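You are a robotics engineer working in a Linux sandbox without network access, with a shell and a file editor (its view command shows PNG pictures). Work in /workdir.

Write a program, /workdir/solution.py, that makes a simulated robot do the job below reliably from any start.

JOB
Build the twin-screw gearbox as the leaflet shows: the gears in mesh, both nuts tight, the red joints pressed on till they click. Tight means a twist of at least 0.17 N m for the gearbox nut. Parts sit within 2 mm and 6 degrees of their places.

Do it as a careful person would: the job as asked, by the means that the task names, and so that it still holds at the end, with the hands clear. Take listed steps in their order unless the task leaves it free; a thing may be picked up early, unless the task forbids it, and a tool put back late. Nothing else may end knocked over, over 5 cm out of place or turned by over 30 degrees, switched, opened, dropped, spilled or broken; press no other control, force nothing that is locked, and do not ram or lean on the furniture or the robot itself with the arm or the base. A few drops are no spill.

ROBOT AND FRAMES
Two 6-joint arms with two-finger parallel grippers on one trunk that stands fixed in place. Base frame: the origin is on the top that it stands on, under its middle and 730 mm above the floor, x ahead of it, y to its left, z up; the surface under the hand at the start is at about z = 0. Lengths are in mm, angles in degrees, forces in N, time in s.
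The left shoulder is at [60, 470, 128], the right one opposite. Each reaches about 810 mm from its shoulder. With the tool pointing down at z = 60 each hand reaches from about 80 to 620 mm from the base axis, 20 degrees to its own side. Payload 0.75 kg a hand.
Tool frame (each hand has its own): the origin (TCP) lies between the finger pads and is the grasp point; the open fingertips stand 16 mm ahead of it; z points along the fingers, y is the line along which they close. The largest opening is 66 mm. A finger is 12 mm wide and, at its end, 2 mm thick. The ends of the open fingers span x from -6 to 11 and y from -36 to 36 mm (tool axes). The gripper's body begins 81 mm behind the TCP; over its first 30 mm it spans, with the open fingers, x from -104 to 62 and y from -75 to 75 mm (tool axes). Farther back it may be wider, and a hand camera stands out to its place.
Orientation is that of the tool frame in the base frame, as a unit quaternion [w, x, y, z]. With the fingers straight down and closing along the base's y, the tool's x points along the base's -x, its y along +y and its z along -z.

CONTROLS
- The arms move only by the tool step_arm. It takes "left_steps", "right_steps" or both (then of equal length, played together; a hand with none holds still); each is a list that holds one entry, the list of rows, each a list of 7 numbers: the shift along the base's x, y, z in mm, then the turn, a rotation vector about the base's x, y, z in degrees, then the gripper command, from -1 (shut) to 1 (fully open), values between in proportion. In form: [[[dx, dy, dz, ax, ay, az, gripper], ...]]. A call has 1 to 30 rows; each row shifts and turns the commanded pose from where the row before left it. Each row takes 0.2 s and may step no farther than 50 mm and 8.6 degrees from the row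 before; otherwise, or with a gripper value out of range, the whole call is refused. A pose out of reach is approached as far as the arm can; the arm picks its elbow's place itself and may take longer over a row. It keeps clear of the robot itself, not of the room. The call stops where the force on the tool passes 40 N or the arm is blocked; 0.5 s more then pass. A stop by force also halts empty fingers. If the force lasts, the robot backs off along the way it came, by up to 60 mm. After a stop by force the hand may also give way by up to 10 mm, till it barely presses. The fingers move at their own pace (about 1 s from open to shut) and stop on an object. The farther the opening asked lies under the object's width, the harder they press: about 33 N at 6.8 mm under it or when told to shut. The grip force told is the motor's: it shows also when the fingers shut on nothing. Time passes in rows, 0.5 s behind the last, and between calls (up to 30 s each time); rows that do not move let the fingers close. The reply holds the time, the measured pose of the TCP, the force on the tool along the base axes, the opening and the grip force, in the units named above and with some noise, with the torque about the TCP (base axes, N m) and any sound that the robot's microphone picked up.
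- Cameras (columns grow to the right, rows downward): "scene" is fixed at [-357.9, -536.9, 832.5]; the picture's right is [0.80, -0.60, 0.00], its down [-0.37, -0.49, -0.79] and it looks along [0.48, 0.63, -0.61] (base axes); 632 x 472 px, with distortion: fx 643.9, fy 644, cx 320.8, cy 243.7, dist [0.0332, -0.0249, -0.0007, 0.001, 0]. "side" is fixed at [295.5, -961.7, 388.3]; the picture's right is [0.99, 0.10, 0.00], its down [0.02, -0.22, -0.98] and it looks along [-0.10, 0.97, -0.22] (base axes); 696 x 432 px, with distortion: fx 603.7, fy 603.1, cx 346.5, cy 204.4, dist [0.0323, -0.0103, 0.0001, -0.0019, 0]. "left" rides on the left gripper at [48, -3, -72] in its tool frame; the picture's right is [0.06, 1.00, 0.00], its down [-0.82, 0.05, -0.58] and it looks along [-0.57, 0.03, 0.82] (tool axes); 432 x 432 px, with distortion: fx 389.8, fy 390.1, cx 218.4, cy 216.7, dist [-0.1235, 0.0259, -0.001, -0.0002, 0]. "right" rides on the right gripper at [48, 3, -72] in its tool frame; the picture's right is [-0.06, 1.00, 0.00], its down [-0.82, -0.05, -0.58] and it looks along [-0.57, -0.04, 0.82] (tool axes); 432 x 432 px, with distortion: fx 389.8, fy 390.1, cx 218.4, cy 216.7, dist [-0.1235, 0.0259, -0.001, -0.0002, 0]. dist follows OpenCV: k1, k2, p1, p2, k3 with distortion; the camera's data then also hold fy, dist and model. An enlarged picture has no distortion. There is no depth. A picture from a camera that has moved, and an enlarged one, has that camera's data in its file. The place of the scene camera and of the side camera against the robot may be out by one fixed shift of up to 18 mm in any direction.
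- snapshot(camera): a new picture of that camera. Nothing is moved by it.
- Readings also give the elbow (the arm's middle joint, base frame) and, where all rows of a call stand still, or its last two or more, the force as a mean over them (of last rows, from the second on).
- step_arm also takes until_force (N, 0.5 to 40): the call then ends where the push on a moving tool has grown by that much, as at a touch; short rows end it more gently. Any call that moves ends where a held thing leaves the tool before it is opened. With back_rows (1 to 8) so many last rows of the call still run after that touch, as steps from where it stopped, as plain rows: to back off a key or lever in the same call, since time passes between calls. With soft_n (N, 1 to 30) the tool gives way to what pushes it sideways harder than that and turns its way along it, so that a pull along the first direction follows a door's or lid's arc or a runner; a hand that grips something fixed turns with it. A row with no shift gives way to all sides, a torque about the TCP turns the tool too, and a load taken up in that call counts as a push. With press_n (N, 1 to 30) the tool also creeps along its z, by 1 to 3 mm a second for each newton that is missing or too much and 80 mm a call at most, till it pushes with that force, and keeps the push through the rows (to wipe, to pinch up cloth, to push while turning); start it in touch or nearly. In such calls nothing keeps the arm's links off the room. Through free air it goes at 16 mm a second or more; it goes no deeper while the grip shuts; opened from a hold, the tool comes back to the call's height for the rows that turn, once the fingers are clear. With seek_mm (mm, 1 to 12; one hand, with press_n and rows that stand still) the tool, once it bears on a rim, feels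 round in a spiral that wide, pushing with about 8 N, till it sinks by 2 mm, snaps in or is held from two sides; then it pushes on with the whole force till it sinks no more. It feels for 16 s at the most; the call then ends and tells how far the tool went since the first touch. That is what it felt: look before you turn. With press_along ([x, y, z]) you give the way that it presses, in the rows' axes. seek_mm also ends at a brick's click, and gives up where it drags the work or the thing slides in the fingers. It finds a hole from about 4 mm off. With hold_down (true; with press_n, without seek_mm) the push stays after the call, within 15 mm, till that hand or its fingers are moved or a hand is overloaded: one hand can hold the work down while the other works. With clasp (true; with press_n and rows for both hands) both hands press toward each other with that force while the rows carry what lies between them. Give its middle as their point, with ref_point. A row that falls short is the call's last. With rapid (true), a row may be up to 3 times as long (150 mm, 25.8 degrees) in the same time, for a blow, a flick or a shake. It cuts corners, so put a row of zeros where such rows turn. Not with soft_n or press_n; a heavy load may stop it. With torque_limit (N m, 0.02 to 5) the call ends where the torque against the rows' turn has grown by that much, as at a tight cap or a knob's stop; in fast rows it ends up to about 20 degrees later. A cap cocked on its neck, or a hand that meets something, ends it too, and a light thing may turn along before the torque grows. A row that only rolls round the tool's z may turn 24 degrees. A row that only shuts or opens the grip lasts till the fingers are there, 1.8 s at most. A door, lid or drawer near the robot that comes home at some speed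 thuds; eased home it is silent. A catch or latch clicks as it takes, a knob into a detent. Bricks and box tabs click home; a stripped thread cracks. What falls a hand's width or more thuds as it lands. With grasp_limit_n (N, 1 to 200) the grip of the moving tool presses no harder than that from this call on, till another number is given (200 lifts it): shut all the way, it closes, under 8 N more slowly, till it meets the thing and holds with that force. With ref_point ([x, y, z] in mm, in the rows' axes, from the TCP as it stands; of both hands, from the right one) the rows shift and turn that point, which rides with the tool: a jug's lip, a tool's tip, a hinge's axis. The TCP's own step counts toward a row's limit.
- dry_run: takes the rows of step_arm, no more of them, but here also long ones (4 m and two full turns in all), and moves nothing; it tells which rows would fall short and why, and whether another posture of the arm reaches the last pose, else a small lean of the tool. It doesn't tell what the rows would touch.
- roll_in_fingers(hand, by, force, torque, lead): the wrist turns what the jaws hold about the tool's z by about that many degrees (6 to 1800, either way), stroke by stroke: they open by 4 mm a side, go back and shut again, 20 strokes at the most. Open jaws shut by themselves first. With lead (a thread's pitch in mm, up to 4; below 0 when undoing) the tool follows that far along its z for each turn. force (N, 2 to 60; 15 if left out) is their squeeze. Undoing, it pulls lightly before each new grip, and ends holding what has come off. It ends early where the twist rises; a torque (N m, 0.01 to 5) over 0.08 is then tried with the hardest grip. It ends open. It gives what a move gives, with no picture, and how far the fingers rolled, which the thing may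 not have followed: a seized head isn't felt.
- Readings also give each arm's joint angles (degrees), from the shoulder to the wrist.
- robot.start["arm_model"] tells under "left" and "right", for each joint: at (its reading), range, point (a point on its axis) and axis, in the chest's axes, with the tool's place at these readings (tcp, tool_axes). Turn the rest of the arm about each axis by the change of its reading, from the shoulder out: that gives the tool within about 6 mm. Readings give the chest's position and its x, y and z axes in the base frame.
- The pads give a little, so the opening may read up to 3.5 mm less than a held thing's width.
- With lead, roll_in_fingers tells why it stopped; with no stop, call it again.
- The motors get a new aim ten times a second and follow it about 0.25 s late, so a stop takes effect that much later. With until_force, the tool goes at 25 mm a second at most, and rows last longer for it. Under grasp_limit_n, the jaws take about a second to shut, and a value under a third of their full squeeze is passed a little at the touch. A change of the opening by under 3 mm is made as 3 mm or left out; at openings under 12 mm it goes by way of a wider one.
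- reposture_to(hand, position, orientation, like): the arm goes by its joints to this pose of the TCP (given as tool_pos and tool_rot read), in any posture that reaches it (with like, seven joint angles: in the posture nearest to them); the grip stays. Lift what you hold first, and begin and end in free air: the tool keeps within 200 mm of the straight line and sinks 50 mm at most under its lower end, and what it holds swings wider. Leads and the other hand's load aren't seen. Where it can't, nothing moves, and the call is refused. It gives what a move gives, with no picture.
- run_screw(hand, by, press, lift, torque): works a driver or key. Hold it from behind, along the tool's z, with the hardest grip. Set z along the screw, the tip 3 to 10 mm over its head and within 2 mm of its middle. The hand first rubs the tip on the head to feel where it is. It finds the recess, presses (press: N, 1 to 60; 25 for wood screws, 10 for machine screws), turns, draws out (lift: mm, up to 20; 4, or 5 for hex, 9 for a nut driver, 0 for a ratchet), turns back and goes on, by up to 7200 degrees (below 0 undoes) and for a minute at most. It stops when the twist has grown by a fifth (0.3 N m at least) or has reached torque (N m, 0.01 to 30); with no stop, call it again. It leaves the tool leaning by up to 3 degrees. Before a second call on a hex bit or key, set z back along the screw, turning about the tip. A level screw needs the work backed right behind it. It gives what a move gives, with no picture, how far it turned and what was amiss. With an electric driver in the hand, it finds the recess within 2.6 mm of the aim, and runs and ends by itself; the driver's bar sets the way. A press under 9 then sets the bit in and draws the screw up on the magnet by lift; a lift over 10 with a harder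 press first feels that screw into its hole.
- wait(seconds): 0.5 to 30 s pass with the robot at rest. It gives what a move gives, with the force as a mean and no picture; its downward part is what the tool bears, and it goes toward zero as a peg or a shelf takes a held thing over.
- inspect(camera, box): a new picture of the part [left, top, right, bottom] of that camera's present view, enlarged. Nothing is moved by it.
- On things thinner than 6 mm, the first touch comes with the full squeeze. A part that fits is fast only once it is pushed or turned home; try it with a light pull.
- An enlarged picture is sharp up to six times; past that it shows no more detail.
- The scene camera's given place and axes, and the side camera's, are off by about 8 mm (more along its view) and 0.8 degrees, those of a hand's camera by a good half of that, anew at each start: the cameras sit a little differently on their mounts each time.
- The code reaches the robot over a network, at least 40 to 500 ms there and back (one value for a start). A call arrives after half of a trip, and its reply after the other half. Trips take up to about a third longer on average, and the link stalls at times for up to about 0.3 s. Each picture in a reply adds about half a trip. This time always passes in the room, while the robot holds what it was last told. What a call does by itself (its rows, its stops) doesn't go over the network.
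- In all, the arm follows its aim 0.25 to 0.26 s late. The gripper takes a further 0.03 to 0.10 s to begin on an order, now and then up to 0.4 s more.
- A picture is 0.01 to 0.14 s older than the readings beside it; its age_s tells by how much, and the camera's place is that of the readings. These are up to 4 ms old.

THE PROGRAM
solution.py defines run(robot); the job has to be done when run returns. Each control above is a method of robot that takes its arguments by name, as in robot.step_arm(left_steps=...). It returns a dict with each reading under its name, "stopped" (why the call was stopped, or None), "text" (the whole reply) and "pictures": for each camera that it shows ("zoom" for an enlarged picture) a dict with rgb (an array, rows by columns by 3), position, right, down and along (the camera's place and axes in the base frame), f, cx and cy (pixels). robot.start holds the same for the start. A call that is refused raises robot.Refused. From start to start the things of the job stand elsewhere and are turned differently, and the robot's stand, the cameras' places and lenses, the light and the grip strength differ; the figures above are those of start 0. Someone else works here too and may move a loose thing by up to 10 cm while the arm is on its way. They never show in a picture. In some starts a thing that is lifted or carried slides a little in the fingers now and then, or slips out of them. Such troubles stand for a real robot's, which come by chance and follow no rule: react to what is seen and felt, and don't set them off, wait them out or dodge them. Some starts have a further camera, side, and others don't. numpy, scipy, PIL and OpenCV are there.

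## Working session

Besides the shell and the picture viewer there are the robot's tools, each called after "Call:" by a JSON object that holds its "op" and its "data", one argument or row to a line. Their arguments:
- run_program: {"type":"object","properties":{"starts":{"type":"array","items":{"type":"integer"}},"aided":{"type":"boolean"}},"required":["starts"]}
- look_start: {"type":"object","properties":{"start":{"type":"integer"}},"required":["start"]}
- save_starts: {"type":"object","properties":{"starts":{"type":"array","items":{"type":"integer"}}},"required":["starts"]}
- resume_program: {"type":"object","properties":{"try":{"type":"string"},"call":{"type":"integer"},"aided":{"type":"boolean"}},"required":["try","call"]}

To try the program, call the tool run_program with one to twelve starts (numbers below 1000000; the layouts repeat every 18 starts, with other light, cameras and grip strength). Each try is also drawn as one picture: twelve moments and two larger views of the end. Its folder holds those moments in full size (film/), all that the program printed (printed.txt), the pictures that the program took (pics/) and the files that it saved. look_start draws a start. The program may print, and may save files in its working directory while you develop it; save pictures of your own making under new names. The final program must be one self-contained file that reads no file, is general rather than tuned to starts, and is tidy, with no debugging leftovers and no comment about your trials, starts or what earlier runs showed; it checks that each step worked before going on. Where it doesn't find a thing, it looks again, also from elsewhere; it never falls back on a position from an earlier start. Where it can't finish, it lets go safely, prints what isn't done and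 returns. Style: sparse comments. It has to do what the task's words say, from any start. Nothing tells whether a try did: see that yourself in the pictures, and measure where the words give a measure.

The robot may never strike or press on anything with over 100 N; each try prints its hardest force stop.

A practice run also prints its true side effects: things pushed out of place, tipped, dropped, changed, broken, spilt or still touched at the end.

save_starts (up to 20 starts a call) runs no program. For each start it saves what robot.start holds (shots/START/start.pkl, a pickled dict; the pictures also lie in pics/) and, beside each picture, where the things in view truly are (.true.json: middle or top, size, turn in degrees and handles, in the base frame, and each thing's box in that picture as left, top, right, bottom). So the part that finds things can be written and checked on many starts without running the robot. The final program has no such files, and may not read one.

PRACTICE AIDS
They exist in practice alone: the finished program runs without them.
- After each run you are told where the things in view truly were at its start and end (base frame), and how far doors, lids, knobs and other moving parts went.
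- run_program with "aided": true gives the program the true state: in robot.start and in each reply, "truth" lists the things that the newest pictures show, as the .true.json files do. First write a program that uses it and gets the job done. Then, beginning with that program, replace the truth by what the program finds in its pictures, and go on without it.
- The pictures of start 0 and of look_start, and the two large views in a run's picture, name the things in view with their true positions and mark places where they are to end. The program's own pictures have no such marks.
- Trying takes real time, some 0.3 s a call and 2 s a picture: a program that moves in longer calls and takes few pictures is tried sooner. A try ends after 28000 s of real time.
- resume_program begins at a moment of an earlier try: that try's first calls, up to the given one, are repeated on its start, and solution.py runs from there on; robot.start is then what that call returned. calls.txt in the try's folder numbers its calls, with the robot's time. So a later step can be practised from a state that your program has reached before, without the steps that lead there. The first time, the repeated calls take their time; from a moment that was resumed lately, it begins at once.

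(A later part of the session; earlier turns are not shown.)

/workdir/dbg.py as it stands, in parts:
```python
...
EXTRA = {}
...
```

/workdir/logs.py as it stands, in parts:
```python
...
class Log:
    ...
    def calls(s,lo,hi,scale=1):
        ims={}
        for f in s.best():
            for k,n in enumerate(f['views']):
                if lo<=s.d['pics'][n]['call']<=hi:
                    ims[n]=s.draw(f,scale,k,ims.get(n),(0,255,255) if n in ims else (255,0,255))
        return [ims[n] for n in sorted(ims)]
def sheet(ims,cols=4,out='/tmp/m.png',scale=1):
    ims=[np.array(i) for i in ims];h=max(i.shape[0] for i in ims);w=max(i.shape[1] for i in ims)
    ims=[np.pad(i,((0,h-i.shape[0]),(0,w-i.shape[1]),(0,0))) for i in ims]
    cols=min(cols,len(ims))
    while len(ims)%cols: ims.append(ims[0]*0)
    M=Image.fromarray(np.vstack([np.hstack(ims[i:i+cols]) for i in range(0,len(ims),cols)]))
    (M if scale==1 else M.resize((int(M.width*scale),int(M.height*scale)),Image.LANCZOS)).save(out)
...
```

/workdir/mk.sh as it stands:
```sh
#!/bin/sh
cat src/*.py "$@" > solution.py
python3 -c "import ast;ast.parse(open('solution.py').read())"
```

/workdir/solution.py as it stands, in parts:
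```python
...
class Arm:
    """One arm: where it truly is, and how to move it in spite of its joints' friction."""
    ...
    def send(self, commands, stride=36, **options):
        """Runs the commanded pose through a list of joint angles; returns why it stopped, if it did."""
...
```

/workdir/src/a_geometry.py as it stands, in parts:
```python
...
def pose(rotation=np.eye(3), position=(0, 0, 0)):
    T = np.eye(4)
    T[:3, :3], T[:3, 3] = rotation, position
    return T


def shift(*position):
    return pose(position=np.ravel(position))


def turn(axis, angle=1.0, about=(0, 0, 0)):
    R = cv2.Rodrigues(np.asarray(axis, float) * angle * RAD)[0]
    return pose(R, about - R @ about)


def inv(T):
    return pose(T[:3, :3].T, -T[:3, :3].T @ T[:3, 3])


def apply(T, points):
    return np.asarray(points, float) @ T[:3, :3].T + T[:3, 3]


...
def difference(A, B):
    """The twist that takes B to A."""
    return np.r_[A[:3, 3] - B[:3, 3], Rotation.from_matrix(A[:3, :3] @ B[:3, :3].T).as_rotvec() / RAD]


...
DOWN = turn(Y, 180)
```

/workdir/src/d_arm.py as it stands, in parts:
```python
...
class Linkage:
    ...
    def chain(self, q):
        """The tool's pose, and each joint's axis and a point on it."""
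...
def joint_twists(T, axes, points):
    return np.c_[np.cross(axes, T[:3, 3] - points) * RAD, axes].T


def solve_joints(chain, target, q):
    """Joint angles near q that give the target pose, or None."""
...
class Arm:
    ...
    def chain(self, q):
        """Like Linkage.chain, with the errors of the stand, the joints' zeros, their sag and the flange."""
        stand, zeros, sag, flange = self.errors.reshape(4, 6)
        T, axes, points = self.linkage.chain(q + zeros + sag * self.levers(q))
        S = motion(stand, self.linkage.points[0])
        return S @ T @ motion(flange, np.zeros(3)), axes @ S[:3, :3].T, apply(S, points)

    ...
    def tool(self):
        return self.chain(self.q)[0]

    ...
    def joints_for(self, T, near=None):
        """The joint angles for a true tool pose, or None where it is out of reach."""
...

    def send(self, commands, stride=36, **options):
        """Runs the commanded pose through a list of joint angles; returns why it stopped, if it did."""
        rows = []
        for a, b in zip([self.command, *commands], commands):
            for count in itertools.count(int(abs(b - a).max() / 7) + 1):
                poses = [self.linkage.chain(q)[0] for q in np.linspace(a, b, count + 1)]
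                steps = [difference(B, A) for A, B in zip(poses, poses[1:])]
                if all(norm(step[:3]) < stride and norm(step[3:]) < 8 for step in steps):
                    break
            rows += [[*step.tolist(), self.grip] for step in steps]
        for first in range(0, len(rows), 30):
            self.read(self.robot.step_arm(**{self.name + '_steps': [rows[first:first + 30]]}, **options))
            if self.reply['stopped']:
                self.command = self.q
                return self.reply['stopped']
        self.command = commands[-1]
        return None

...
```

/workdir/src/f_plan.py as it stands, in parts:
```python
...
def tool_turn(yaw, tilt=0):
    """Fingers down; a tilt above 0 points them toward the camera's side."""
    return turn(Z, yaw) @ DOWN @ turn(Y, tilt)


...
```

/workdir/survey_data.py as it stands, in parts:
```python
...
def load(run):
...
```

```bash
cd /workdir && grep '^\[' runs/011_start10/printed.txt | cut -c1-200; python3 logs.py 011_start0 48 60 4; cp /tmp/m.png /tmp/m2.png; python3 -c "
from logs import *
L=Log('011_start10');sheet(L.calls(50,66)+L.calls(165,202),5,scale=.8)"
```

```text
[52] bush [388.79 188.06   0.  ] lean 0 cost 10.38 [ 41.81  24.41  96.13  -1.99  59.07 -60.45]
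[63] hover [ 0.63 -0.79 11.74  4.19  1.97  0.03] base [-0.06  0.47  0.35  0.02  0.07 -0.01] hold [-0.92  0.22 -1.23 -0.48 -0.21 -0.1 ]
[65]  near [ 1.4   0.06  9.3  -0.49 -0.44 -0.1 ]
[66]  near [-1.22  0.6  10.11 -0.14 -0.08 -0.2 ]
[67]  near [ 0.6   0.43 14.01 -0.25 -0.12  0.28]
[68]  near [-1.01 -0.72 13.7  -0.14 -0.07  0.13]
[69]  near [-0.24 -0.37 13.41 -0.04 -0.03 -0.24]
[70]  near [ 0.15  0.53 13.59  0.22 -0.03  0.01]
[72]  down [ 0.01 -0.02 -3.27 -0.08  0.07  0.07] [ 1.1 -2.6  2.2]
[73]  seat [-0.04 -0.09  0.35 -0.03  0.22  0.09] [ 1.6 -3.1 10.1] 15.9
[76]  placed 0.8 [ 0.15 -0.08  0.44 -0.11  0.07  0.  ]
[79] bush [ 85.52 172.15   0.  ] lean 0 cost 6.5 [ 84.99   2.84 128.79  -1.5   47.5   87.4 ]
[89] hover [-2.13 -2.32 17.98  0.73  2.07  0.45] base [ 0.17 -0.07  0.54  0.11  0.03 -0.  ] hold [-0.17  0.18 -1.09 -0.15  0.36 -0.18]
[91]  near [ 0.77  0.63  0.03  0.64  0.33 -0.11]
[92]  near [-0.17 -0.62  0.78  0.12  0.07 -0.11]
[93]  near [-0.61  0.34  2.36 -0.2  -0.11  0.06]
[94]  near [-0.19 -0.09  5.27 -0.21  0.06  0.04]
[95]  down [-0.35  0.01 -4.14 -0.36 -0.13  0.02] [ 0.5 -1.3  2.7]
[96]  seat [-0.03 -0.27  0.36 -0.35 -0.13  0.03] [-4.6  5.1  3.2] 15.6
[99]  placed 0.79 [ 0.41 -0.03  0.5  -0.03 -0.06  0.  ]
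[102] large gear [319.52 190.04   0.  ] lean -30 cost 13.39 [ 51.33  17.27 102.13  -6.36  64.57 -37.58]
[116] hover [-14.46  19.12  71.13   7.58   5.39  -9.49] base [ 0.14  0.57 -0.41  0.04  0.15 -0.1 ] hold [20.81  0.09 -4.93 -0.9  29.63 -3.46]
[118]  near [-2.8   2.46  0.56  0.77 -0.31 -0.15]
[119]  near [ 0.8  -0.72  2.65 -0.35  0.09  0.18]
[120]  near [-0.95  0.8  -0.62  0.22  0.32  0.13]
[121]  near [-0.18 -0.26  1.85  0.09 -0.1  -0.2 ]
[122]  down [ 0.61 -0.89 -5.46 -0.07 -0.29 -0.2 ] [  7.2 -18.    0.9]
[123]  seat [ 0.74 -0.85  0.44 -0.16 -0.34 -0.16] [  5.  -16.3   3.9] 4.8
[126]  placed 0.71 [-0.12 -1.02  0.79 -0.05  0.1   0.59]
[129] large gear [310.01 412.98   0.  ] lean 0 cost -1.0 [ 13.11  -7.84 133.6   -1.56  53.84  26.15]
[139] hover [ 0.94 -1.89 26.86 -0.16  1.49 -0.39] base [ 0.53  0.13  0.36 -0.07 -0.02  0.02] hold [ 0.45  0.19 -1.25 -0.11  0.19 -0.33]
[141]  near [ 0.56  0.64 -1.4   0.09  0.55  0.16]
[142]  near [ 0.8   0.86 -0.4   0.1   0.32  0.29]
[143]  near [-0.05  0.78  1.82  0.3  -0.31 -0.2 ]
[144]  near [-0.19  0.5   2.35  0.04 -0.08  0.05]
[145]  near [-0.54  1.15  2.78  0.11  0.17 -0.04]
[146]  near [-0.74  0.78  2.87 -0.05  0.16  0.12]
[148]  down [ 1.75 -2.89  0.1  -0.68 -0.35 -0.09] [ 2.8 -5.9 12.3]
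[149]  seek [  1.28  -0.64 -15.27  -0.88  -1.11  -0.7 ] [-1.7  2.8 -2.4] stopped in row 2 (left hand): it sank and bears again, or is held from two sides; the commanded pose is now the measured one cl
[150]  seat [-0.8   0.44 -0.57 -0.35 -0.19 -0.08] [-3.9  6.3 -2.7] 4.8
[153]  placed 0.71 [-0.28  0.56  0.21  0.15 -0.04 -0.12]
[158] small gear [427.98 284.33   0.  ] lean 0 cost 1.0 [ 27.17  21.84 101.91  -1.5   55.76  40.59]
[171] hover [ 2.47  0.14 34.29  1.93 -0.5  -0.2 ] base [-0.04 -0.46  1.27 -0.04  0.2   0.25] hold [-0.79  0.19  0.2  -0.35  0.31 -0.2 ]
[173]  near [ 0.6   0.46 -1.76  0.69 -0.06  0.12]
[174]  near [ 0.46 -0.1   0.71 -0.17  0.24  0.08]
[175]  near [ 0.46 -0.    0.81 -0.17  0.24  0.16]
[176]  near [-0.98  0.24  2.57 -0.08  0.01  0.08]
[177]  near [-0.74  0.25  3.05 -0.07 -0.16 -0.17]
[178]  near [-0.41 -0.12  4.56  0.08  0.01 -0.19]
[180]  down [ 0.75 -1.29 -1.74 -0.31 -0.25  0.1 ] [ 0.4 -1.8  3.1]
[181]  seek [  0.07   0.81 -18.33  -1.09  -0.78  -0.  ] [ 4.2 -5.1  4.5] stopped in row 2 (left hand): it sank and bears again, or is held from two sides; the commanded pose is now the measured one cl
[182]  seat [-0.27  0.76  0.07 -0.22 -0.18  0.12] [-7.1 10.9 -4.3] 22.2
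[185]  placed 0.6 [-0.11  0.61 -0.1   0.14 -0.45 -0.15]
[188] small gear [470.7  336.14   0.  ] lean 0 cost 2.47 [18.39 24.75 96.89 -1.5  57.81 60.04]
```

View /tmp/m.png

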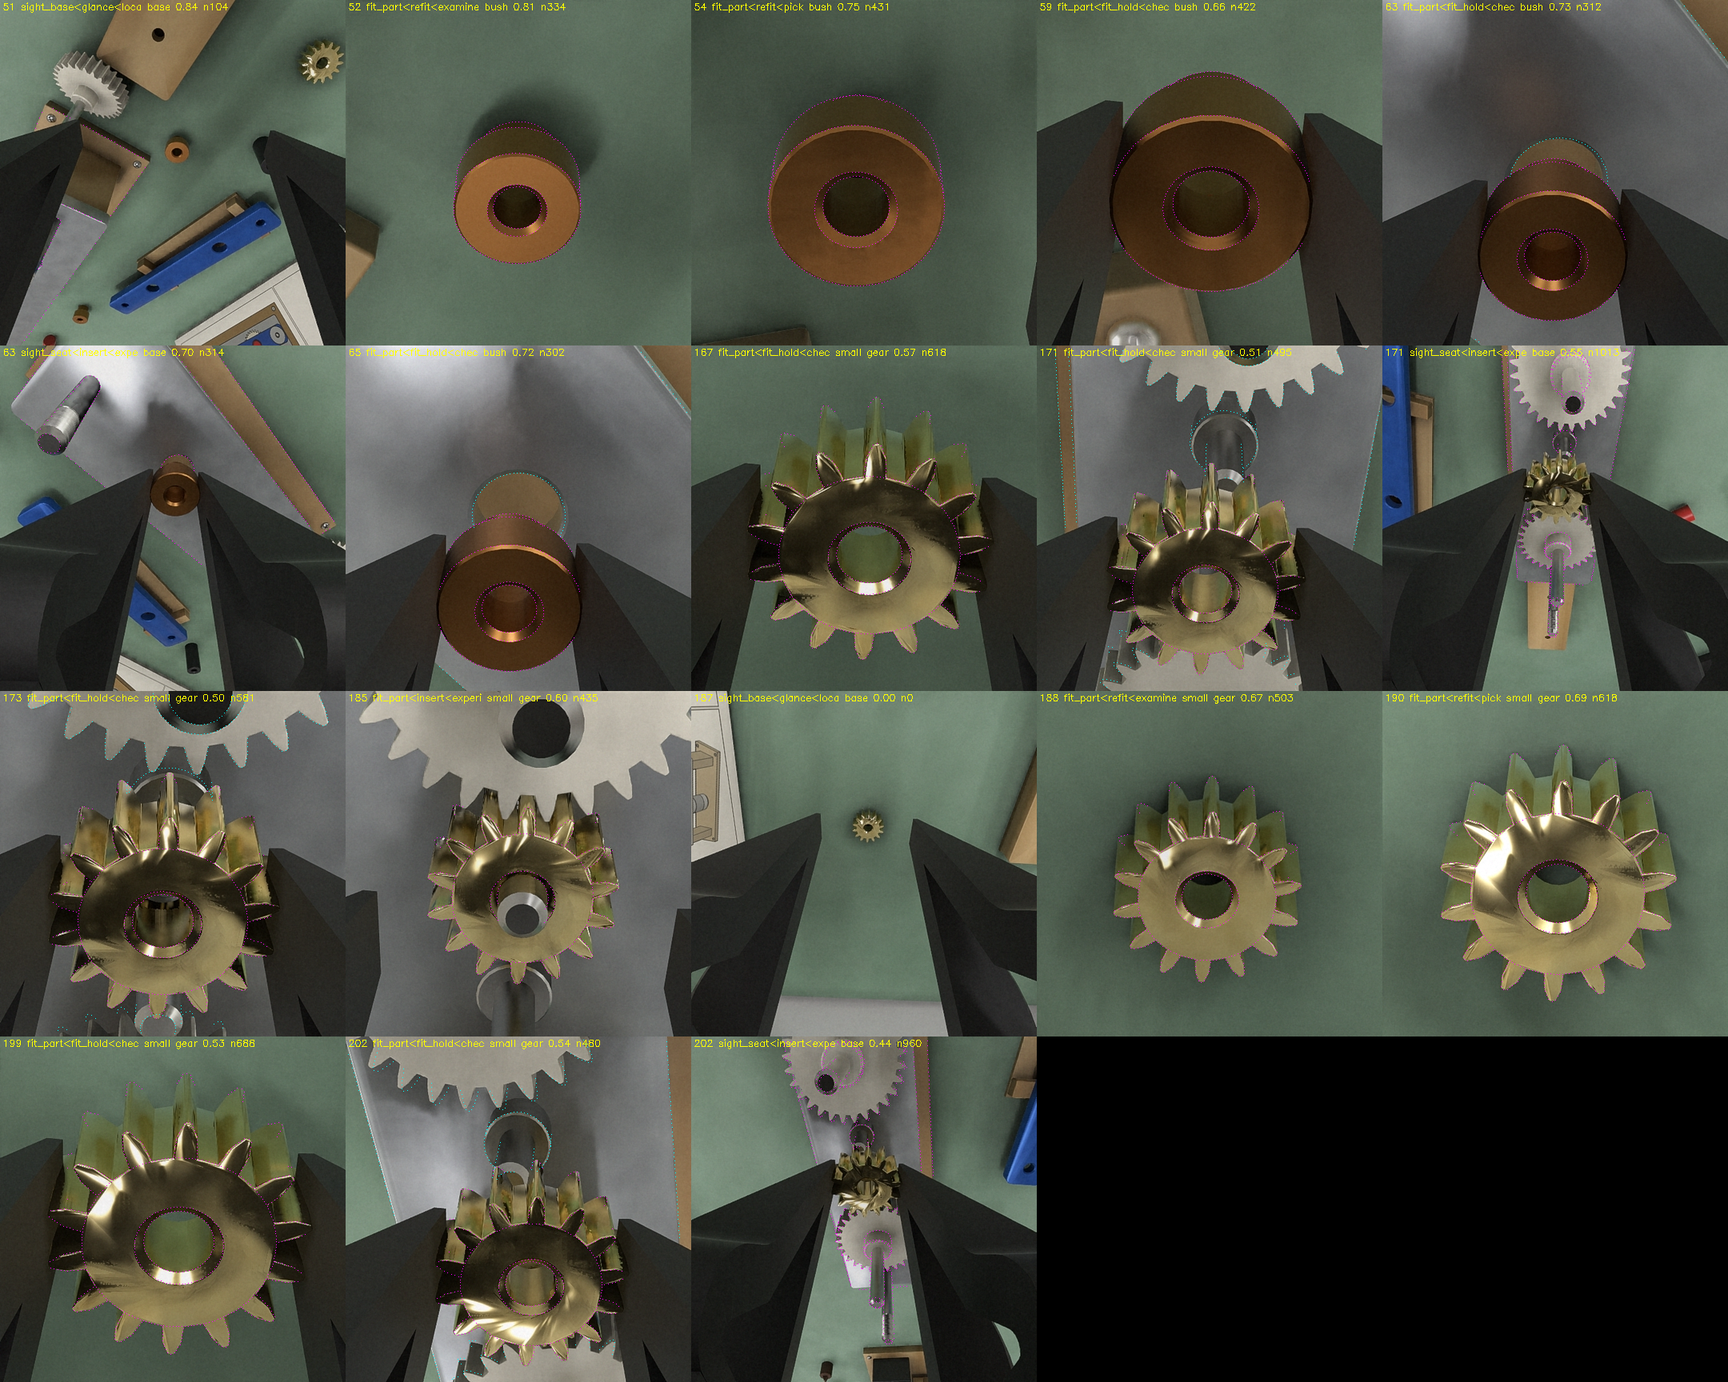

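View /tmp/m2.png

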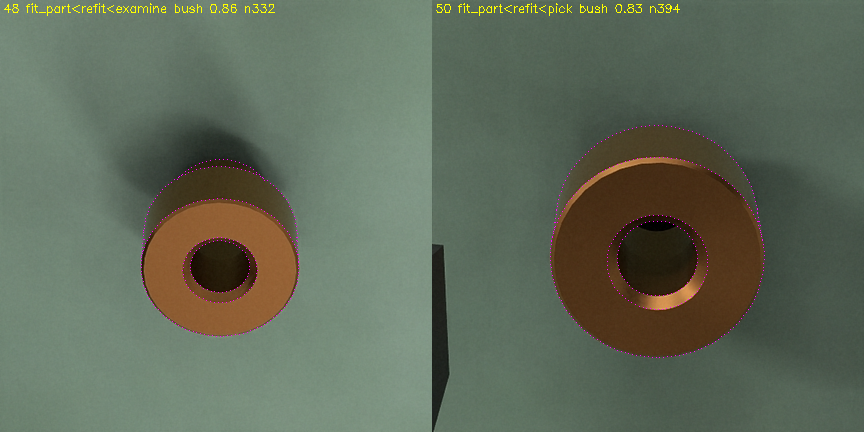

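```bash
cd /workdir && cat > t_moves.py <<'E'
from logs import *
L=Log(sys.argv[1]);last=None
for m in L.moves:
    if int(sys.argv[2])<=m['call']<=int(sys.argv[3]):
        print(m['call'],m['who'].replace('follow<','')[:16].ljust(16),len(m['commands']),'crept',(m['q0']-last).round(1) if last is not None else '','asked',(m['commands'][-1]-m['c0']).round(1),'short',(m['commands'][-1]-m['q']).round(1),m['stopped'] or '')
    last=m['q']
E
python3 t_moves.py 011_start0 47 60; python3 t_moves.py 011_start10 50 72;python3 t_moves.py 011_start10 100 122
```

```text
49 travel<go        2 crept [-0.4  0.2  0.   0.2 -0.1 -0.4] asked [ 15.3   5.5  13.7  -0.3 -17.8 165.1] short [ 0.  -0.2  0.6  0.2 -0.7  0.4] 
51 move_to<pick     2 crept [ 0.  -0.   0.1  0.1 -0.  -0. ] asked [-0.7  3.2  2.6  0.5 -6.8  0.1] short [ 0.2  2.5  1.7 -0.1 -3.9  0.4] 
52 move_to<pick     2 crept [0. 0. 0. 0. 0. 0.] asked [ 0.8  1.9  1.4 -0.4 -3.7  0.3] short [ 0.6  2.3  1.6 -0.2 -3.3  0.5] 
53 move_to<pick     1 crept [0. 0. 0. 0. 0. 0.] asked [ 0.4  1.8  1.3 -0.1 -3.1  0.4] short [ 0.5  2.3  1.5 -0.1 -3.1  0.4] 
54 move_to<pick     1 crept [0. 0. 0. 0. 0. 0.] asked [ 0.3  1.8  1.3 -0.  -2.9  0.3] short [ 0.4  2.3  1.5 -0.1 -3.1  0.4] 
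55 move_to<pick     1 crept [0. 0. 0. 0. 0. 0.] asked [ 0.2  1.8  1.3 -0.  -2.9  0.3] short [ 0.4  2.3  1.5 -0.1 -3.1  0.4] 
56 move_to<pick     1 crept [0. 0. 0. 0. 0. 0.] asked [ 0.2  1.8  1.2 -0.  -2.9  0.3] short [ 0.4  2.3  1.5 -0.1 -3.1  0.4] 
59 move_to<let_go   2 crept [ 0.6  0.1  0.3  0.1 -0.1  0.7] asked [ 0.6 -3.  -1.5  0.1  3.5  0.7] short [-0.2 -0.  -0.7 -0.   0.1 -0.2] 
50 travel<go        2 crept [ 0.2 -0.1  0.  -0.1  0.   0.2] asked [ 12.5  40.4  -5.5 -25.  -43.1 -93.7] short [ 0.4 -0.2 -0.6 -0.3 -0.4  0.2] 
53 travel<go        1 crept [-0.1  0.1 -0.1  0.1 -0.  -0.2] asked [  2.6  13.   -5.5  -0.4  -8.9 -42.4] short [ 0.6  0.5 -0.4 -1.  -0.4  0.8] 
55 move_to<pick     2 crept [-0.1  0.2 -0.3  0.   0.3 -0.1] asked [ 0.5  1.8  1.9 -0.9 -3.5  1.2] short [ 0.2  0.7  0.5 -0.3 -0.1  0.3] 
56 move_to<pick     1 crept [0. 0. 0. 0. 0. 0.] asked [ 0.   0.1  0.2 -0.2  0.5  0.3] short [ 0.1  0.5  0.3  0.2  0.2 -0. ] 
58 move_to<pick     3 crept [ 0.   0.1 -0.  -0.   0.2  0. ] asked [ 0.  -3.  -2.2 -0.   3.7  0. ] short [ 0.2 -1.3 -0.2 -0.3 -0.1  0. ] 
61 travel<go        5 crept [-0.1  0.1 -0.1  0.   0.1 -0.1] asked [ 16.8  15.2 -38.    0.9  21.8 166.7] short [-0.  -4.9  8.   0.6 -7.1 -0. ] 
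64 move_to<insert   2 crept [ 0.   0.   0.  -0.1 -0.   0.1] asked [-0.6 -6.3  9.8  0.5 -9.1 -0.5] short [ 0.  -0.1  0.6  0.1 -0.4  0.1] 
66 move_to<insert   2 crept [ 0.1 -0.2  0.3 -0.2 -0.3  0.1] asked [ 0.5  1.4 -1.1 -0.1  1.1  0.5] short [ 0.1  1.  -1.   0.1  0.6  0.3] 
67 move_to<insert   2 crept [0. 0. 0. 0. 0. 0.] asked [-0.4  0.5 -0.9 -0.   0.6  0.2] short [-0.1  0.9 -0.3  0.1  0.1 -0.1] 
68 move_to<insert   1 crept [0. 0. 0. 0. 0. 0.] asked [ 0.4  0.3 -0.5 -0.   0.5 -0.5] short [ 0.   0.7 -0.7  0.1  0.6 -0.4] 
69 move_to<insert   1 crept [0. 0. 0. 0. 0. 0.] asked [-0.4  0.1 -0.2 -0.   0.3 -0.3] short [-0.2  0.5 -0.5  0.1  0.4  0.1] 
70 move_to<insert   1 crept [0. 0. 0. 0. 0. 0.] asked [-0.  -0.   0.  -0.   0.   0.5] short [-0.1  0.5 -0.3  0.3 -0.   0.1] 
71 move_to<insert   1 crept [0. 0. 0. 0. 0. 0.] asked [-0.  -1.2  1.   0.1 -0.7 -0. ] short [-0.1 -0.5  0.4  0.1  0.  -0. ] 
72 insert<experimen 10 crept [0. 0. 0. 0. 0. 0.] asked [ 0.1  1.6  2.7 -0.  -2.9 -0.2] short [-0.1  0.6  0.6  0.  -0.5  0.1] 
100 travel<go        5 crept [-0.1  0.1 -0.4  0.   0.3 -0.1] asked [-10.6 -23.   32.2  -0.5  -6.9 -10.5] short [-0.2  1.3  1.2 -0.1 -1.2 -0. ] 
103 travel<go        2 crept [-0.2  0.1  0.1  0.1 -0.1 -0.3] asked [  8.4  15.9 -12.7  -4.2   1.2   6.4] short [-0.   0.4 -0.8 -0.2  0.6 -0. ] 
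105 move_to<pick     3 crept [-0.1  0.2 -0.2  0.1  0.2 -0.2] asked [-0.1  2.7  3.2 -0.3 -5.5  0.5] short [ 0.5  0.7  0.5 -0.  -0.4 -0. ] 
106 move_to<pick     1 crept [0. 0. 0. 0. 0. 0.] asked [ 0.4  0.1  0.1  0.4 -0.2 -0.4] short [ 0.5  0.5  0.3 -0.1  0.   0. ] 
107 move_to<pick     1 crept [0. 0. 0. 0. 0. 0.] asked [ 0.4 -1.1 -0.9 -0.5  0.5  0.4] short [ 0.3 -0.5 -0.6  0.3  0.4 -0.4] 
108 move_to<pick     1 crept [0. 0. 0. 0. 0. 0.] asked [ 0.1  0.  -0.2  0.5  0.2 -0.6] short [ 0.2 -0.6 -0.5  0.4  0.1 -0.4] 
109 move_to<pick     1 crept [0. 0. 0. 0. 0. 0.] asked [ 0.1 -0.  -0.2  0.3 -0.1 -0.4] short [ 0.4 -0.5 -0.5 -0.1  0.   0.1] 
110 move_to<pick     1 crept [0. 0. 0. 0. 0. 0.] asked [ 0.3  0.  -0.2 -0.2 -0.5  0.4] short [ 0.4 -0.4 -0.5 -0.2 -0.4  0.3] 
112 move_to<pick     3 crept [-0.2  0.  -0.4 -0.   0.   0.1] asked [-0.2 -1.9 -2.3  0.1  4.  -0.4] short [ 0.2 -1.6 -0.4 -0.   0.4  0.1] 
114 travel<go        5 crept [-0.1  0.1 -0.1  0.1  0.2 -0.2] asked [ 18.7  32.6 -66.7 -24.5  38.2 145.6] short [ -0.5  -5.2  18.2   3.7 -14.9  20.2] 
117 move_to<insert   4 crept [ 0.  -0.6  1.2  0.1 -0.6  0.4] asked [ -0.4  -7.9  23.8   4.1 -17.8  21.6] short [-0.6 -0.1 -1.2  0.5  0.1 -0.5] 
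119 move_to<insert   2 crept [-0.  -0.1  0.2  0.  -0.2  0. ] asked [-0.5  1.5 -2.   0.5  0.2 -0.5] short [ 0.   0.5  0.1 -0.2  0.1 -0.1] 
120 move_to<insert   1 crept [0. 0. 0. 0. 0. 0.] asked [ 0.4 -0.   0.9 -0.3  0.1 -0.1] short [ 0.2  0.5 -0.2 -0.3  0.3 -0.3] 
121 move_to<insert   1 crept [0. 0. 0. 0. 0. 0.] asked [ 0.  -1.2 -0.7 -0.2 -0.4 -0.1] short [ 0.  -0.6 -0.2  0.1 -0.2  0.1] 
122 insert<experimen 4 crept [0. 0. 0. 0. 0. 0.] asked [-0.1 -0.3  2.1  0.4 -1.3  1. ] short [ 0.  -0.5  0.1  0.3  0.2  0. ] 
```

```bash
cd /workdir && python3 - <<'E'
from logs import *
class R: pass
def rows(run,call,s):
    L=Log(run);m=[m for m in L.moves if m['call']==call][0];r=R();r.start=pickle.load(open(f'shots/{s}/start.pkl','rb'));a=Arm(r,'left');a.command=m['c0'];out=[]
    r.step_arm=lambda **k:(out.append(np.round(k['left_steps'][0],4).tolist()),{**r.start,'stopped':None})[1];a.send(m['commands']);print(np.array([m['c0'],*m['commands']]),[len(o) for o in out]);return out
A=rows('011_start0',51,0);B=rows('011_start10',61,10);C=rows('011_start10',114,10)
open('solution.py','w').write(f'''
A={A};B={B}
def run(robot):
    for rows in (A if robot.start['clock']<125 and robot.start['left_joint angles'][1]<-10 else B):
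        rows=[r[:6]+[-1.] for r in rows]
        print(robot.dry_run(left_steps=[rows])['text'][:1500]);print('---')
        print(robot.step_arm(left_steps=[rows])['text'][:700]);print('===')
''')
E
sed -n '48,52p;58,62p' runs/011_start10/calls.txt
```

```text
[[ 38.81 -22.61 150.98  -3.38  57.79  37.67]
 [ 38.45 -22.62 151.09  -3.05  57.75  37.66]
 [ 38.14 -19.43 153.58  -2.86  51.02  37.8 ]] [2]
[[ 42.15  22.68  94.24  -2.28  63.28 -60.02]
 [ 42.04  16.07  82.6   -2.25  81.62 -60.43]
 [ 42.04  17.17  82.6   -2.01  81.62 -60.16]
 [ 58.96  37.92  48.65  -1.37  92.43 106.74]
 [ 58.96  37.92  49.31  -1.37  92.03 106.74]
 [ 58.97  37.92  56.26  -1.37  85.08 106.68]] [30, 2]
[[ 50.86  15.82  99.59  -6.18  68.55 -38.09]
 [ 50.42   9.66  84.17  -5.73  90.16 -39.76]
 [ 50.7   10.74  84.17  -5.79  90.16 -39.6 ]
 [ 70.18  42.1   38.35 -30.81 108.04 107.38]
 [ 69.9   42.1   38.35 -30.75 107.7  107.38]
 [ 69.55  48.45  32.91 -30.65 106.73 107.52]] [29]
48 88.4 s step_arm
49 88.5 s inspect
50 93.7 s step_arm
51 93.8 s inspect
52 94.1 s inspect
58 101.6 s step_arm
59 101.7 s inspect
60 108.6 s step_arm
61 109.6 s step_arm
62 109.7 s inspect
```

Call:
{"op": "resume_program", "data": {
  "try": "011_start0",
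  "call": 50
}}

```text
start 0: the program ran to its end; ended at 111 s after 2 calls; force stops 0; side effects: none; picture: runs/012_start0/film.png
truly, at the start (base frame, mm): bronze bush middle [151.0, 178.0, 8.0], turned -98.0 degrees; bronze bush middle [178.0, 369.0, 8.0], turned -99.0 degrees; bronze bush middle [403.0, -59.0, 8.0], turned 109.0 degrees; bronze bush middle [341.0, 140.0, 8.0], turned 62.0 degrees; large gear middle [7.0, 318.0, 32.0], turned 69.0 degrees; small gear middle [224.0, 231.0, 6.0], turned 165.0 degrees; spacer sleeve middle [70.0, 117.0, 14.0], turned -158.0 degrees; large gear middle [396.0, 375.0, 32.0], turned -164.0 degrees; small gear middle [174.0, 299.0, 6.0], turned -115.0 degrees; spacer sleeve middle [367.0, 233.0, 14.0], turned -91.0 degrees; bearing bar middle [434.0, 206.0, 17.0], turned -99.0 degrees; gearbox nut middle [191.0, 6.0, 7.0], turned -36.0 degrees; drive joint middle [211.0, 142.0, 8.0], turned -110.0 degrees; gearbox nut middle [381.0, 62.0, 7.0], turned -121.0 degrees; drive joint middle [151.0, -124.0, 8.0], turned -24.0 degrees; pump nut middle [270.0, -295.0, 96.0], turned -90.0 degrees
truly, at the end (base frame, mm): bronze bush middle [151.0, 178.0, 8.0], turned -98.0 degrees; bronze bush middle [178.0, 369.0, 8.0], turned -99.0 degrees; bronze bush middle [403.0, -59.0, 8.0], turned 109.0 degrees; bronze bush middle [341.0, 140.0, 8.0], turned 62.0 degrees; large gear middle [7.0, 318.0, 32.0], turned 69.0 degrees; small gear middle [224.0, 231.0, 6.0], turned 165.0 degrees; spacer sleeve middle [70.0, 117.0, 14.0], turned -158.0 degrees; large gear middle [396.0, 375.0, 32.0], turned -164.0 degrees; small gear middle [174.0, 299.0, 6.0], turned -115.0 degrees; spacer sleeve middle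 [367.0, 233.0, 14.0], turned -91.0 degrees; bearing bar middle [434.0, 206.0, 17.0], turned -99.0 degrees; gearbox nut middle [191.0, 6.0, 7.0], turned -36.0 degrees; drive joint middle [211.0, 142.0, 8.0], turned -110.0 degrees; gearbox nut middle [381.0, 62.0, 7.0], turned -121.0 degrees; drive joint middle [151.0, -124.0, 8.0], turned -24.0 degrees; gear holder middle [290.0, 335.0, 10.0], turned -90.0 degrees
left hand would fall short: row 2 (row 2: the arm would meet the robot's body; short by 9.0 mm and 1.0 degrees; no clear posture reaches the last pose from here; it does with the tool turned by [-10.0, 11.0, 1.0] degrees about the base axes)
---
clock: 110.5
left_tool_pos: [187.2, 381.2, 35.6]
left_tool_rot: [-0.023, 0.016, 0.999, 0.043]
left_contact_force: [1.4, -1.1, 2.4]
left_ft_torque: [0.13, 0.18, 0.02]
left_gripper_width: 0.0
left_finger_force: 25.3
left_joint angles: [38.0, -21.8, 0.0, 152.1, -2.9, 54.8, 37.8]
left_elbow: [16.0, 504.8, 429.0]
left hand out of reach, approached as far as the arm can: row 2 (row 2: the arm would meet the robot's body; short by 12.0 mm and 1.0 degrees)
right_tool_pos: [317.7, -464.8, 322.9]
right_tool_rot: [0.011, 0.002, 1.0, -0.008]
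right_contact_force: [1.9, 0.3, 1.6]
right_ft_torque: [-0.06, -0.08, -0.03]
right_gripper_width: 65.9
right_finger_force: 0.2
right_joint angles: [2.0, -17.3, 0.0, 
===
```

Call:
{"op": "resume_program", "data": {
  "try": "011_start10",
  "call": 59
}}

```text
start 10: the program ran to its end; ended at 110 s after 4 calls; force stops 0; side effects: gear bush is still touched; picture: runs/013_start10/film.png
truly, at the start (base frame, mm): bronze bush middle [420.0, -54.0, 8.0], turned 131.0 degrees; bronze bush middle [88.0, 174.0, 8.0], turned 174.0 degrees; bronze bush middle [242.0, -77.0, 8.0], turned 153.0 degrees; bronze bush middle [390.0, 188.0, 8.0], turned -51.0 degrees; large gear middle [313.0, 413.0, 32.0], turned 49.0 degrees; small gear middle [473.0, 335.0, 6.0], turned 13.0 degrees; spacer sleeve middle [444.0, 222.0, 14.0], turned -40.0 degrees; large gear middle [321.0, 191.0, 27.0], turned -156.0 degrees; small gear middle [429.0, 285.0, 6.0], turned 165.0 degrees; spacer sleeve middle [498.0, 231.0, 14.0], turned -22.0 degrees; bearing bar middle [462.0, 92.0, 17.0], turned -102.0 degrees; gearbox nut middle [177.0, 107.0, 7.0], turned -11.0 degrees; drive joint middle [415.0, -150.0, 8.0], turned 111.0 degrees; gearbox nut middle [147.0, -8.0, 7.0], turned -142.0 degrees; drive joint middle [236.0, 145.0, 8.0], turned 36.0 degrees; pump nut middle [320.0, -255.0, 96.0], turned -90.0 degrees
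truly, at the end (base frame, mm): bronze bush middle [420.0, -54.0, 8.0], turned 131.0 degrees; bronze bush middle [88.0, 174.0, 8.0], turned 174.0 degrees; bronze bush middle [242.0, -77.0, 8.0], turned 153.0 degrees; bronze bush middle [341.0, 17.0, 88.0], turned 99.0 degrees; large gear middle [313.0, 413.0, 32.0], turned 49.0 degrees; small gear middle [473.0, 335.0, 6.0], turned 13.0 degrees; spacer sleeve middle [444.0, 222.0, 14.0], turned -40.0 degrees; large gear middle [321.0, 191.0, 27.0], turned -156.0 degrees; small gear middle [429.0, 285.0, 6.0], turned 165.0 degrees; spacer sleeve middle [498.0, 231.0, 14.0], turned -22.0 degrees; bearing bar middle [462.0, 92.0, 17.0], turned -102.0 degrees; gearbox nut middle [177.0, 107.0, 7.0], turned -11.0 degrees; drive joint middle [415.0, -150.0, 8.0], turned 111.0 degrees; gearbox nut middle [147.0, -8.0, 7.0], turned -142.0 degrees; drive joint middle [236.0, 145.0, 8.0], turned 36.0 degrees; bar rest middle [466.0, 112.0, 7.0], turned -102.0 degrees
every row is in reach
---
clock: 108.7
left_tool_pos: [343.2, 14.2, 147.7]
left_tool_rot: [0.014, -0.407, 0.913, 0.023]
left_contact_force: [-8.5, 13.9, -4.7]
left_ft_torque: [-0.17, -0.08, 0.01]
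left_gripper_width: 15.9
left_finger_force: 30.7
left_joint angles: [58.8, 42.8, 0.0, 39.6, -1.9, 100.0, 106.6]
left_elbow: [187.8, 258.0, 308.1]
right_tool_pos: [315.6, -473.5, 322.5]
right_tool_rot: [0.01, -0.002, 1.0, -0.016]
right_contact_force: [1.7, 0.5, 1.1]
right_ft_torque: [0.0, 0.03, 0.02]
right_gripper_width: 66.0
right_finger_force: 0.2
right_joint angles: [0.6, -17.6, 0.0, 90.2, -1.9, 106.4, -0.1]
right_elbow: [25.8, -470.0, 432.0]
left joints allow a turn about the tool's z of: [280.0, -60.0]
chest position: [-
===
every row is in reach
---
clock: 109.8
left_tool_pos: [343.0, 13.8, 104.3]
left_tool_rot: [0.013, -0.405, 0.914, 0.03]
left_contact_force: [7.9, -11.1, 2.2]
left_ft_torque: [0.13, 0.07, -0.01]
left_gripper_width: 15.9
left_finger_force: 29.9
left_joint angles: [58.9, 42.9, 0.0, 47.8, -1.9, 92.5, 106.7]
left_elbow: [188.0, 258.1, 307.1]
right_tool_pos: [315.6, -473.5, 322.5]
right_tool_rot: [0.01, -0.002, 1.0, -0.016]
right_contact_force: [1.6, -0.3, 0.2]
right_ft_torque: [0.0, 0.02, 0.02]
right_gripper_width: 66.0
right_finger_force: 0.0
right_joint angles: [0.6, -17.6, 0.0, 90.2, -1.9, 106.4, -0.1]
right_elbow: [25.8, -470.0, 432.0]
left joints allow a turn about the tool's z of: [280.0, -60.0]
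chest position: [-0.1
===
```

```bash
cd /workdir && cat > t_sag.py <<'E'
from logs import *
from scipy.optimize import least_squares
class R: pass
for run,s in (('010_start0',0),('010_start6',6),('010_start10',10),('011_start10',10)):
  L=Log(run);r=R();r.start=pickle.load(open(f'shots/{s}/start.pkl','rb'))
  for name in ('left',):
    a=Arm(r,name);K=a.linkage;T=K.chain(a.q)[0];T0=T.copy();D=[]
    ms=[m for m in L.moves if m['arm']==name and (run[:3]=='010' or m['call']<112)]
    for m,nx in zip(ms,ms[1:]):
        A,B=K.chain(m['c0'])[0],K.chain(m['commands'][-1])[0]
        T=pose(B[:3,:3]@A[:3,:3].T@T[:3,:3],T[:3,3]+B[:3,3]-A[:3,3])
        way=np.array([m['c0'],*m['commands']]);d=np.diff(way,axis=0);sg=np.zeros(6)
        for x in d: sg=np.where(abs(x)>1.5,np.sign(x),sg)
        c=solve_joints(K.chain,T,m['q'])
        if c is not None and m['q'][2]>30: D.append((c,nx['q0'],sg,np.linalg.inv(joint_twists(*K.chain(c))),T))
    def feats(q):
        T,ax,pt=K.chain(q);tip=apply(T,(0,0,-100))
        return np.array([np.cross(ax,p-pt)[:,2]/300 for p in (tip,pt[2],pt[4])])
    F=np.array([feats(d[1]) for d in D]);E=np.array([d[0]-d[1] for d in D]);S=np.array([d[2] for d in D])
    def res(x):
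        b=np.array([d[3]@np.r_[x[:3],d[4][:3,:3]@x[3:6]] for d in D])
        sag=F[:,0]*np.r_[0,x[6:10],0];sag[:,1]+=x[10]*F[:,1,1]
        return np.r_[((E+b-sag-S*x[11:17])*(S!=0)).ravel(),x[:3]*.03]
    o=least_squares(res,np.zeros(17),loss='soft_l1',f_scale=.3);x=o.x;e=res(x)[:-3].reshape(-1,6)
    print(run,name,len(D),'p0',x[:3],'r0',x[3:6],'start tilt',difference(inv(T0)@pose(DOWN[:3,:3],T0[:3,3]),np.eye(4))[3:],'\n  sag',x[6:11],'band',x[11:],'\n  rms',np.sqrt((e**2).sum(0)/(S!=0).sum(0)))
E
python3 t_sag.py
```

```text
010_start0 left 42 p0 [0.42 0.37 3.12] r0 [ 0.12 -0.77  0.15] start tilt [ 0.11 -0.69  0.  ] 
  sag [0.33 0.57 1.19 0.51 0.72] band [0.11 0.61 0.37 0.21 0.23 0.18] 
  rms [5.41 3.83 2.68 4.04 2.12 6.5 ]
010_start6 left 67 p0 [13.39 12.04  5.92] r0 [-0.31 -0.27 -2.42] start tilt [ 0.69 -0.57 -0.23] 
  sag [-1.53  2.37  5.9  -8.18  0.74] band [-1.26 -0.8   0.7  -0.22  0.05  0.32] 
  rms [ 6.96  8.5   9.52  3.17  4.17 40.36]
010_start10 left 53 p0 [0.14 0.99 5.42] r0 [ 0.84 -0.6  -0.04] start tilt [ 0.46 -0.57  0.  ] 
  sag [0.54 0.45 0.84 0.55 0.44] band [0.16 0.74 0.54 0.24 0.25 0.25] 
  rms [11.34  6.   14.   15.9   9.4  43.19]
011_start10 left 49 p0 [ 0.39 -0.2   4.57] r0 [ 0.75 -0.73 -0.01] start tilt [ 0.46 -0.57  0.  ] 
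  sag [ 0.33  0.61  1.52 -1.88  0.76] band [0.12 0.64 0.47 0.12 0.21 0.17] 
  rms [0.1  0.29 0.2  0.18 0.17 0.14]
```

```bash
cd /workdir && python3 - <<'E'
from logs import *
for run in ('010_start0','010_start6','010_start10'):
    L=Log(run)
    for m in L.moves:
        e=m['commands'][-1]-m['q']
        if abs(e).max()>8: print(run,m['call'],m['arm'],m['who'],'from',m['q0'].round(),'to',m['commands'][-1].round(),'short',e.round(1),'min j3',min(c[2] for c in m['commands']).round())
E
```

```text
010_start0 118 left follow<travel<go from [ 86.  -0.  76. -28. 113. -86.] to [ 99.  19.  81.  -8.  99. -22.] short [ 4.5  7.2  1.   6.9 -4.4 20.8] min j3 77.0
010_start0 124 left follow<travel<go from [104.   7.  99.  -4.  80.  45.] to [ 61.  40.  48.  24. 109.  65.] short [-37.9  30.1 -37.1  24.   16.2  18.7] min j3 38.0
010_start0 127 left follow<travel<go from [99. 10. 85.  0. 93. 46.] to [ 73.  49.  48.  -3. 109.  -1.] short [-26.   38.4 -37.2  -3.4  16.  -47.6] min j3 45.0
010_start0 129 left follow<travel<go from [99. 10. 85.  0. 93. 46.] to [ 83.  26.  89. -19.  66.  75.] short [-16.2  15.7   4.5 -19.5 -27.5  29.5] min j3 72.0
010_start6 142 left follow<travel<go from [ 81.   5. 106.  11.  60. -46.] to [ 100.   25.   83.  -21.   67. -107.] short [ 12.2  13.2 -14.9 -21.6   3.9 -37.9] min j3 81.0
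010_start6 144 left follow<travel<go from [ 87.  12.  98.   0.  63. -69.] to [  83.   35.   73.   14.   77. -105.] short [ -3.9  19.  -19.9  11.7  11.  -29.9] min j3 73.0
010_start10 146 left follow<travel<go from [ 83.  47.  37.  23. 115.  62.] to [ 94.  46.  50.  -2. 103.   4.] short [  4.3  -0.4   5.5  -9.4  -4.1 -20.8] min j3 37.0
010_start10 148 left follow<travel<go from [ 89.  46.  44.   8. 108.  24.] to [103.  23.  91. -18.  61.  80.] short [ 13.3 -23.3  46.5 -25.  -47.   55.3] min j3 91.0
010_start10 150 left follow<travel<go from [ 90.  46.  44.   7. 107.  25.] to [  70.   23.  102.   45.   60. -107.] short [ -19.9  -22.7   56.6   37.8  -47.1 -130.4] min j3 45.0
010_start10 152 left follow<travel<go from [ 89.  46.  45.   8. 107.  24.] to [  66.   14.  123.   69.   46. -117.] short [ -23.4  -31.8   78.    61.1  -60.6 -140.7] min j3 123.0
010_start10 154 left follow<travel<go from [ 89.  46.  45.   8. 107.  23.] to [ 62.  27.  71.  -1. 111.   5.] short [-27.5 -18.4  25.8  -8.6   4.7 -18.6] min j3 45.0
010_start10 157 left follow<travel<go from [ 89.  46.  45.   8. 107.  23.] to [ 62.  27.  71.  -1. 111.   5.] short [-27.5 -18.4  25.7  -8.6   4.8 -18.6] min j3 71.0
010_start10 160 left follow<travel<park from [ 89.  46.  45.   8. 107.  23.] to [ 15. -19.  92.  -2. 107.   3.] short [-74.2 -64.3  46.3  -9.3   0.2 -20.3] min j3 92.0
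010_start10 183 right follow<travel<go from [  34.   28.   67.    0.   84. -116.] to [ 93.  30.  37.  -1. 112.   2.] short [13.1 -1.8 -2.4  1.5  3.1 28.9] min j3 37.0
010_start10 185 right follow<travel<go from [ 80.  31.  40.  -3. 108. -27.] to [ 86. -24. 100. -26. 109. -78.] short [  5.8 -50.3  55.  -21.6  -0.1 -46.7] min j3 41.0
```

```bash
cd /workdir && cat > exp4.py <<'E'
import re
def experiment(robot):
    rng=np.random.default_rng(1);out=[];a=Arm(robot,'left');T0=pose(DOWN[:3,:3],a.tool[:3,3]+(0,0,4));first=True
    while len(out)<260:
        mast=len(out)%2;T=tool_turn(rng.uniform(0,360),rng.choice([0,0,0,15,-15,30,-30]));z=rng.choice([25,25,40,80,150,250]);
        if mast:
            c=np.array([-.3*(z+60)*(z>50),0,z]);d=apply(turn(Z,rng.uniform(-25,110)),X)
            p=[c+d*r for r in np.linspace(250,26,29)]
        else:
            c=np.array([60,470,z]);d=apply(turn(Z,rng.uniform(-130,20)),X);p=[c+d*r for r in np.linspace(260,64,29)]
        qs=[a.joints_for(shift(x)@T) for x in p]
        if qs[0] is None or abs(qs[0][5])>130 or qs[12] is None: continue
        rows=[[*difference(shift(p[0])@T,T0),1]]+[[*(y-x),0,0,0,1] for x,y in zip(p,p[1:])]
        r=robot.dry_run(left_steps=[np.array(rows).tolist()]);t=r['text']
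        if first: print(r.keys());first=False
        out.append((mast,[shift(x)@T for x in p],qs,t))
    EXTRA['dry']=out
    for o in out[:6]: print(o[3][:300])
    r=robot.step_arm(left_steps=[[[0,0,0,0,0,0,1]]]);print(r.keys())
E
./mk.sh exp4.py dbg.py
```

```text
(no output)
```

Call:
{"op": "run_program", "data": {
  "starts": [0]
}}

```text
start 0: the program ran to its end; ended at 106 s after 261 calls; force stops 0; side effects: none; picture: runs/014_start0/film.png
truly, at the start (base frame, mm): bronze bush middle [151.0, 178.0, 8.0], turned -98.0 degrees; bronze bush middle [178.0, 369.0, 8.0], turned -99.0 degrees; bronze bush middle [403.0, -59.0, 8.0], turned 109.0 degrees; bronze bush middle [341.0, 140.0, 8.0], turned 62.0 degrees; large gear middle [7.0, 318.0, 32.0], turned 69.0 degrees; small gear middle [224.0, 231.0, 6.0], turned 165.0 degrees; spacer sleeve middle [70.0, 117.0, 14.0], turned -158.0 degrees; large gear middle [396.0, 375.0, 32.0], turned -164.0 degrees; small gear middle [174.0, 299.0, 6.0], turned -115.0 degrees; spacer sleeve middle [367.0, 233.0, 14.0], turned -91.0 degrees; bearing bar middle [434.0, 206.0, 17.0], turned -99.0 degrees; gearbox nut middle [191.0, 6.0, 7.0], turned -36.0 degrees; drive joint middle [211.0, 142.0, 8.0], turned -110.0 degrees; gearbox nut middle [381.0, 62.0, 7.0], turned -121.0 degrees; drive joint middle [151.0, -124.0, 8.0], turned -24.0 degrees; pump nut middle [270.0, -295.0, 96.0], turned -90.0 degrees
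truly, at the end (base frame, mm): bronze bush middle [151.0, 178.0, 8.0], turned -98.0 degrees; bronze bush middle [178.0, 369.0, 8.0], turned -99.0 degrees; bronze bush middle [403.0, -59.0, 8.0], turned 109.0 degrees; bronze bush middle [341.0, 140.0, 8.0], turned 62.0 degrees; large gear middle [7.0, 318.0, 32.0], turned 69.0 degrees; small gear middle [224.0, 231.0, 6.0], turned 165.0 degrees; spacer sleeve middle [70.0, 117.0, 14.0], turned -158.0 degrees; large gear middle [396.0, 375.0, 32.0], turned -164.0 degrees; small gear middle [174.0, 299.0, 6.0], turned -115.0 degrees; spacer sleeve middle [367.0, 233.0, 14.0], turned -91.0 degrees; bearing bar middle [434.0, 206.0, 17.0], turned -99.0 degrees; gearbox nut middle [191.0, 6.0, 7.0], turned -36.0 degrees; drive joint middle [211.0, 142.0, 8.0], turned -110.0 degrees; gearbox nut middle [381.0, 62.0, 7.0], turned -121.0 degrees; drive joint middle [151.0, -124.0, 8.0], turned -24.0 degrees; pump nut middle [270.0, -295.0, 96.0], turned -90.0 degrees
dict_keys(['stopped', 'text', 'every row is in reach', 'pictures'])
every row is in reach
left hand would fall short: row 20, 21, 22, 23, 24, 25, 26, 27, 28, 29 (row 20: the arm would meet the robot's body; short by 4.0 mm and 0.0 degrees; no clear posture reaches the last pose from here)
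left hand would fall short: row 20, 21, 22, 23, 24, 25, 26, 27, 28, 29 (row 20: the arm would meet the robot's body; short by 10.0 mm and 0.0 degrees; no clear posture reaches the last pose from here)
left hand would fall short: row 17, 18, 19, 20, 21, 22, 23, 24, 25, 26, 27, 28, 29 (row 17: the arm would meet the robot's body; short by 7.0 mm and 0.0 degrees; no clear posture reaches the last pose from here; it does with the tool turned by [-14.0, -24.0, -11.0] degrees about the base axes)
left hand would fall short: row 14, 15, 16, 17, 18, 19, 20, 21, 22, 23, 24, 25, 26, 27, 28, 29 (row 14: the arm would meet the robot's body; short by 7.0 mm and 0.0 degrees; no clear posture reaches the last pose from here)
left hand would fall short: row 1, 2, 3, 4, 5, 6, 7, 8, 9, 10, 11, 12, 13, 14, 15, 16, 17, 18, 19, 20, 21, 22, 23, 24, 25, 26, 27, 28, 29 (row 1: joint 6 at its end (1 is at the shoulder); short by 145.0 mm and 28.0 degrees; no clear posture reaches the last pose from here)
dict_keys(['stopped', 'text', 'clock', 'left_tool_pos', 'left_tool_rot', 'left_contact_force', 'left_mean force', 'left_ft_torque', 'left_gripper_width', 'left_finger_force', 'left_joint angles', 'left_elbow', 'right_tool_pos', 'right_tool_rot', 'right_contact_force', 'right_mean force', 'right_ft_torque', 'right_gripper_width', 'right_finger_force', 'right_joint angles', 'right_elbow', "left joints allow a turn about the tool's z of", 'chest position', 'chest axes', 'pictures'])
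calls 261 clock 106.2 cpu 24
```

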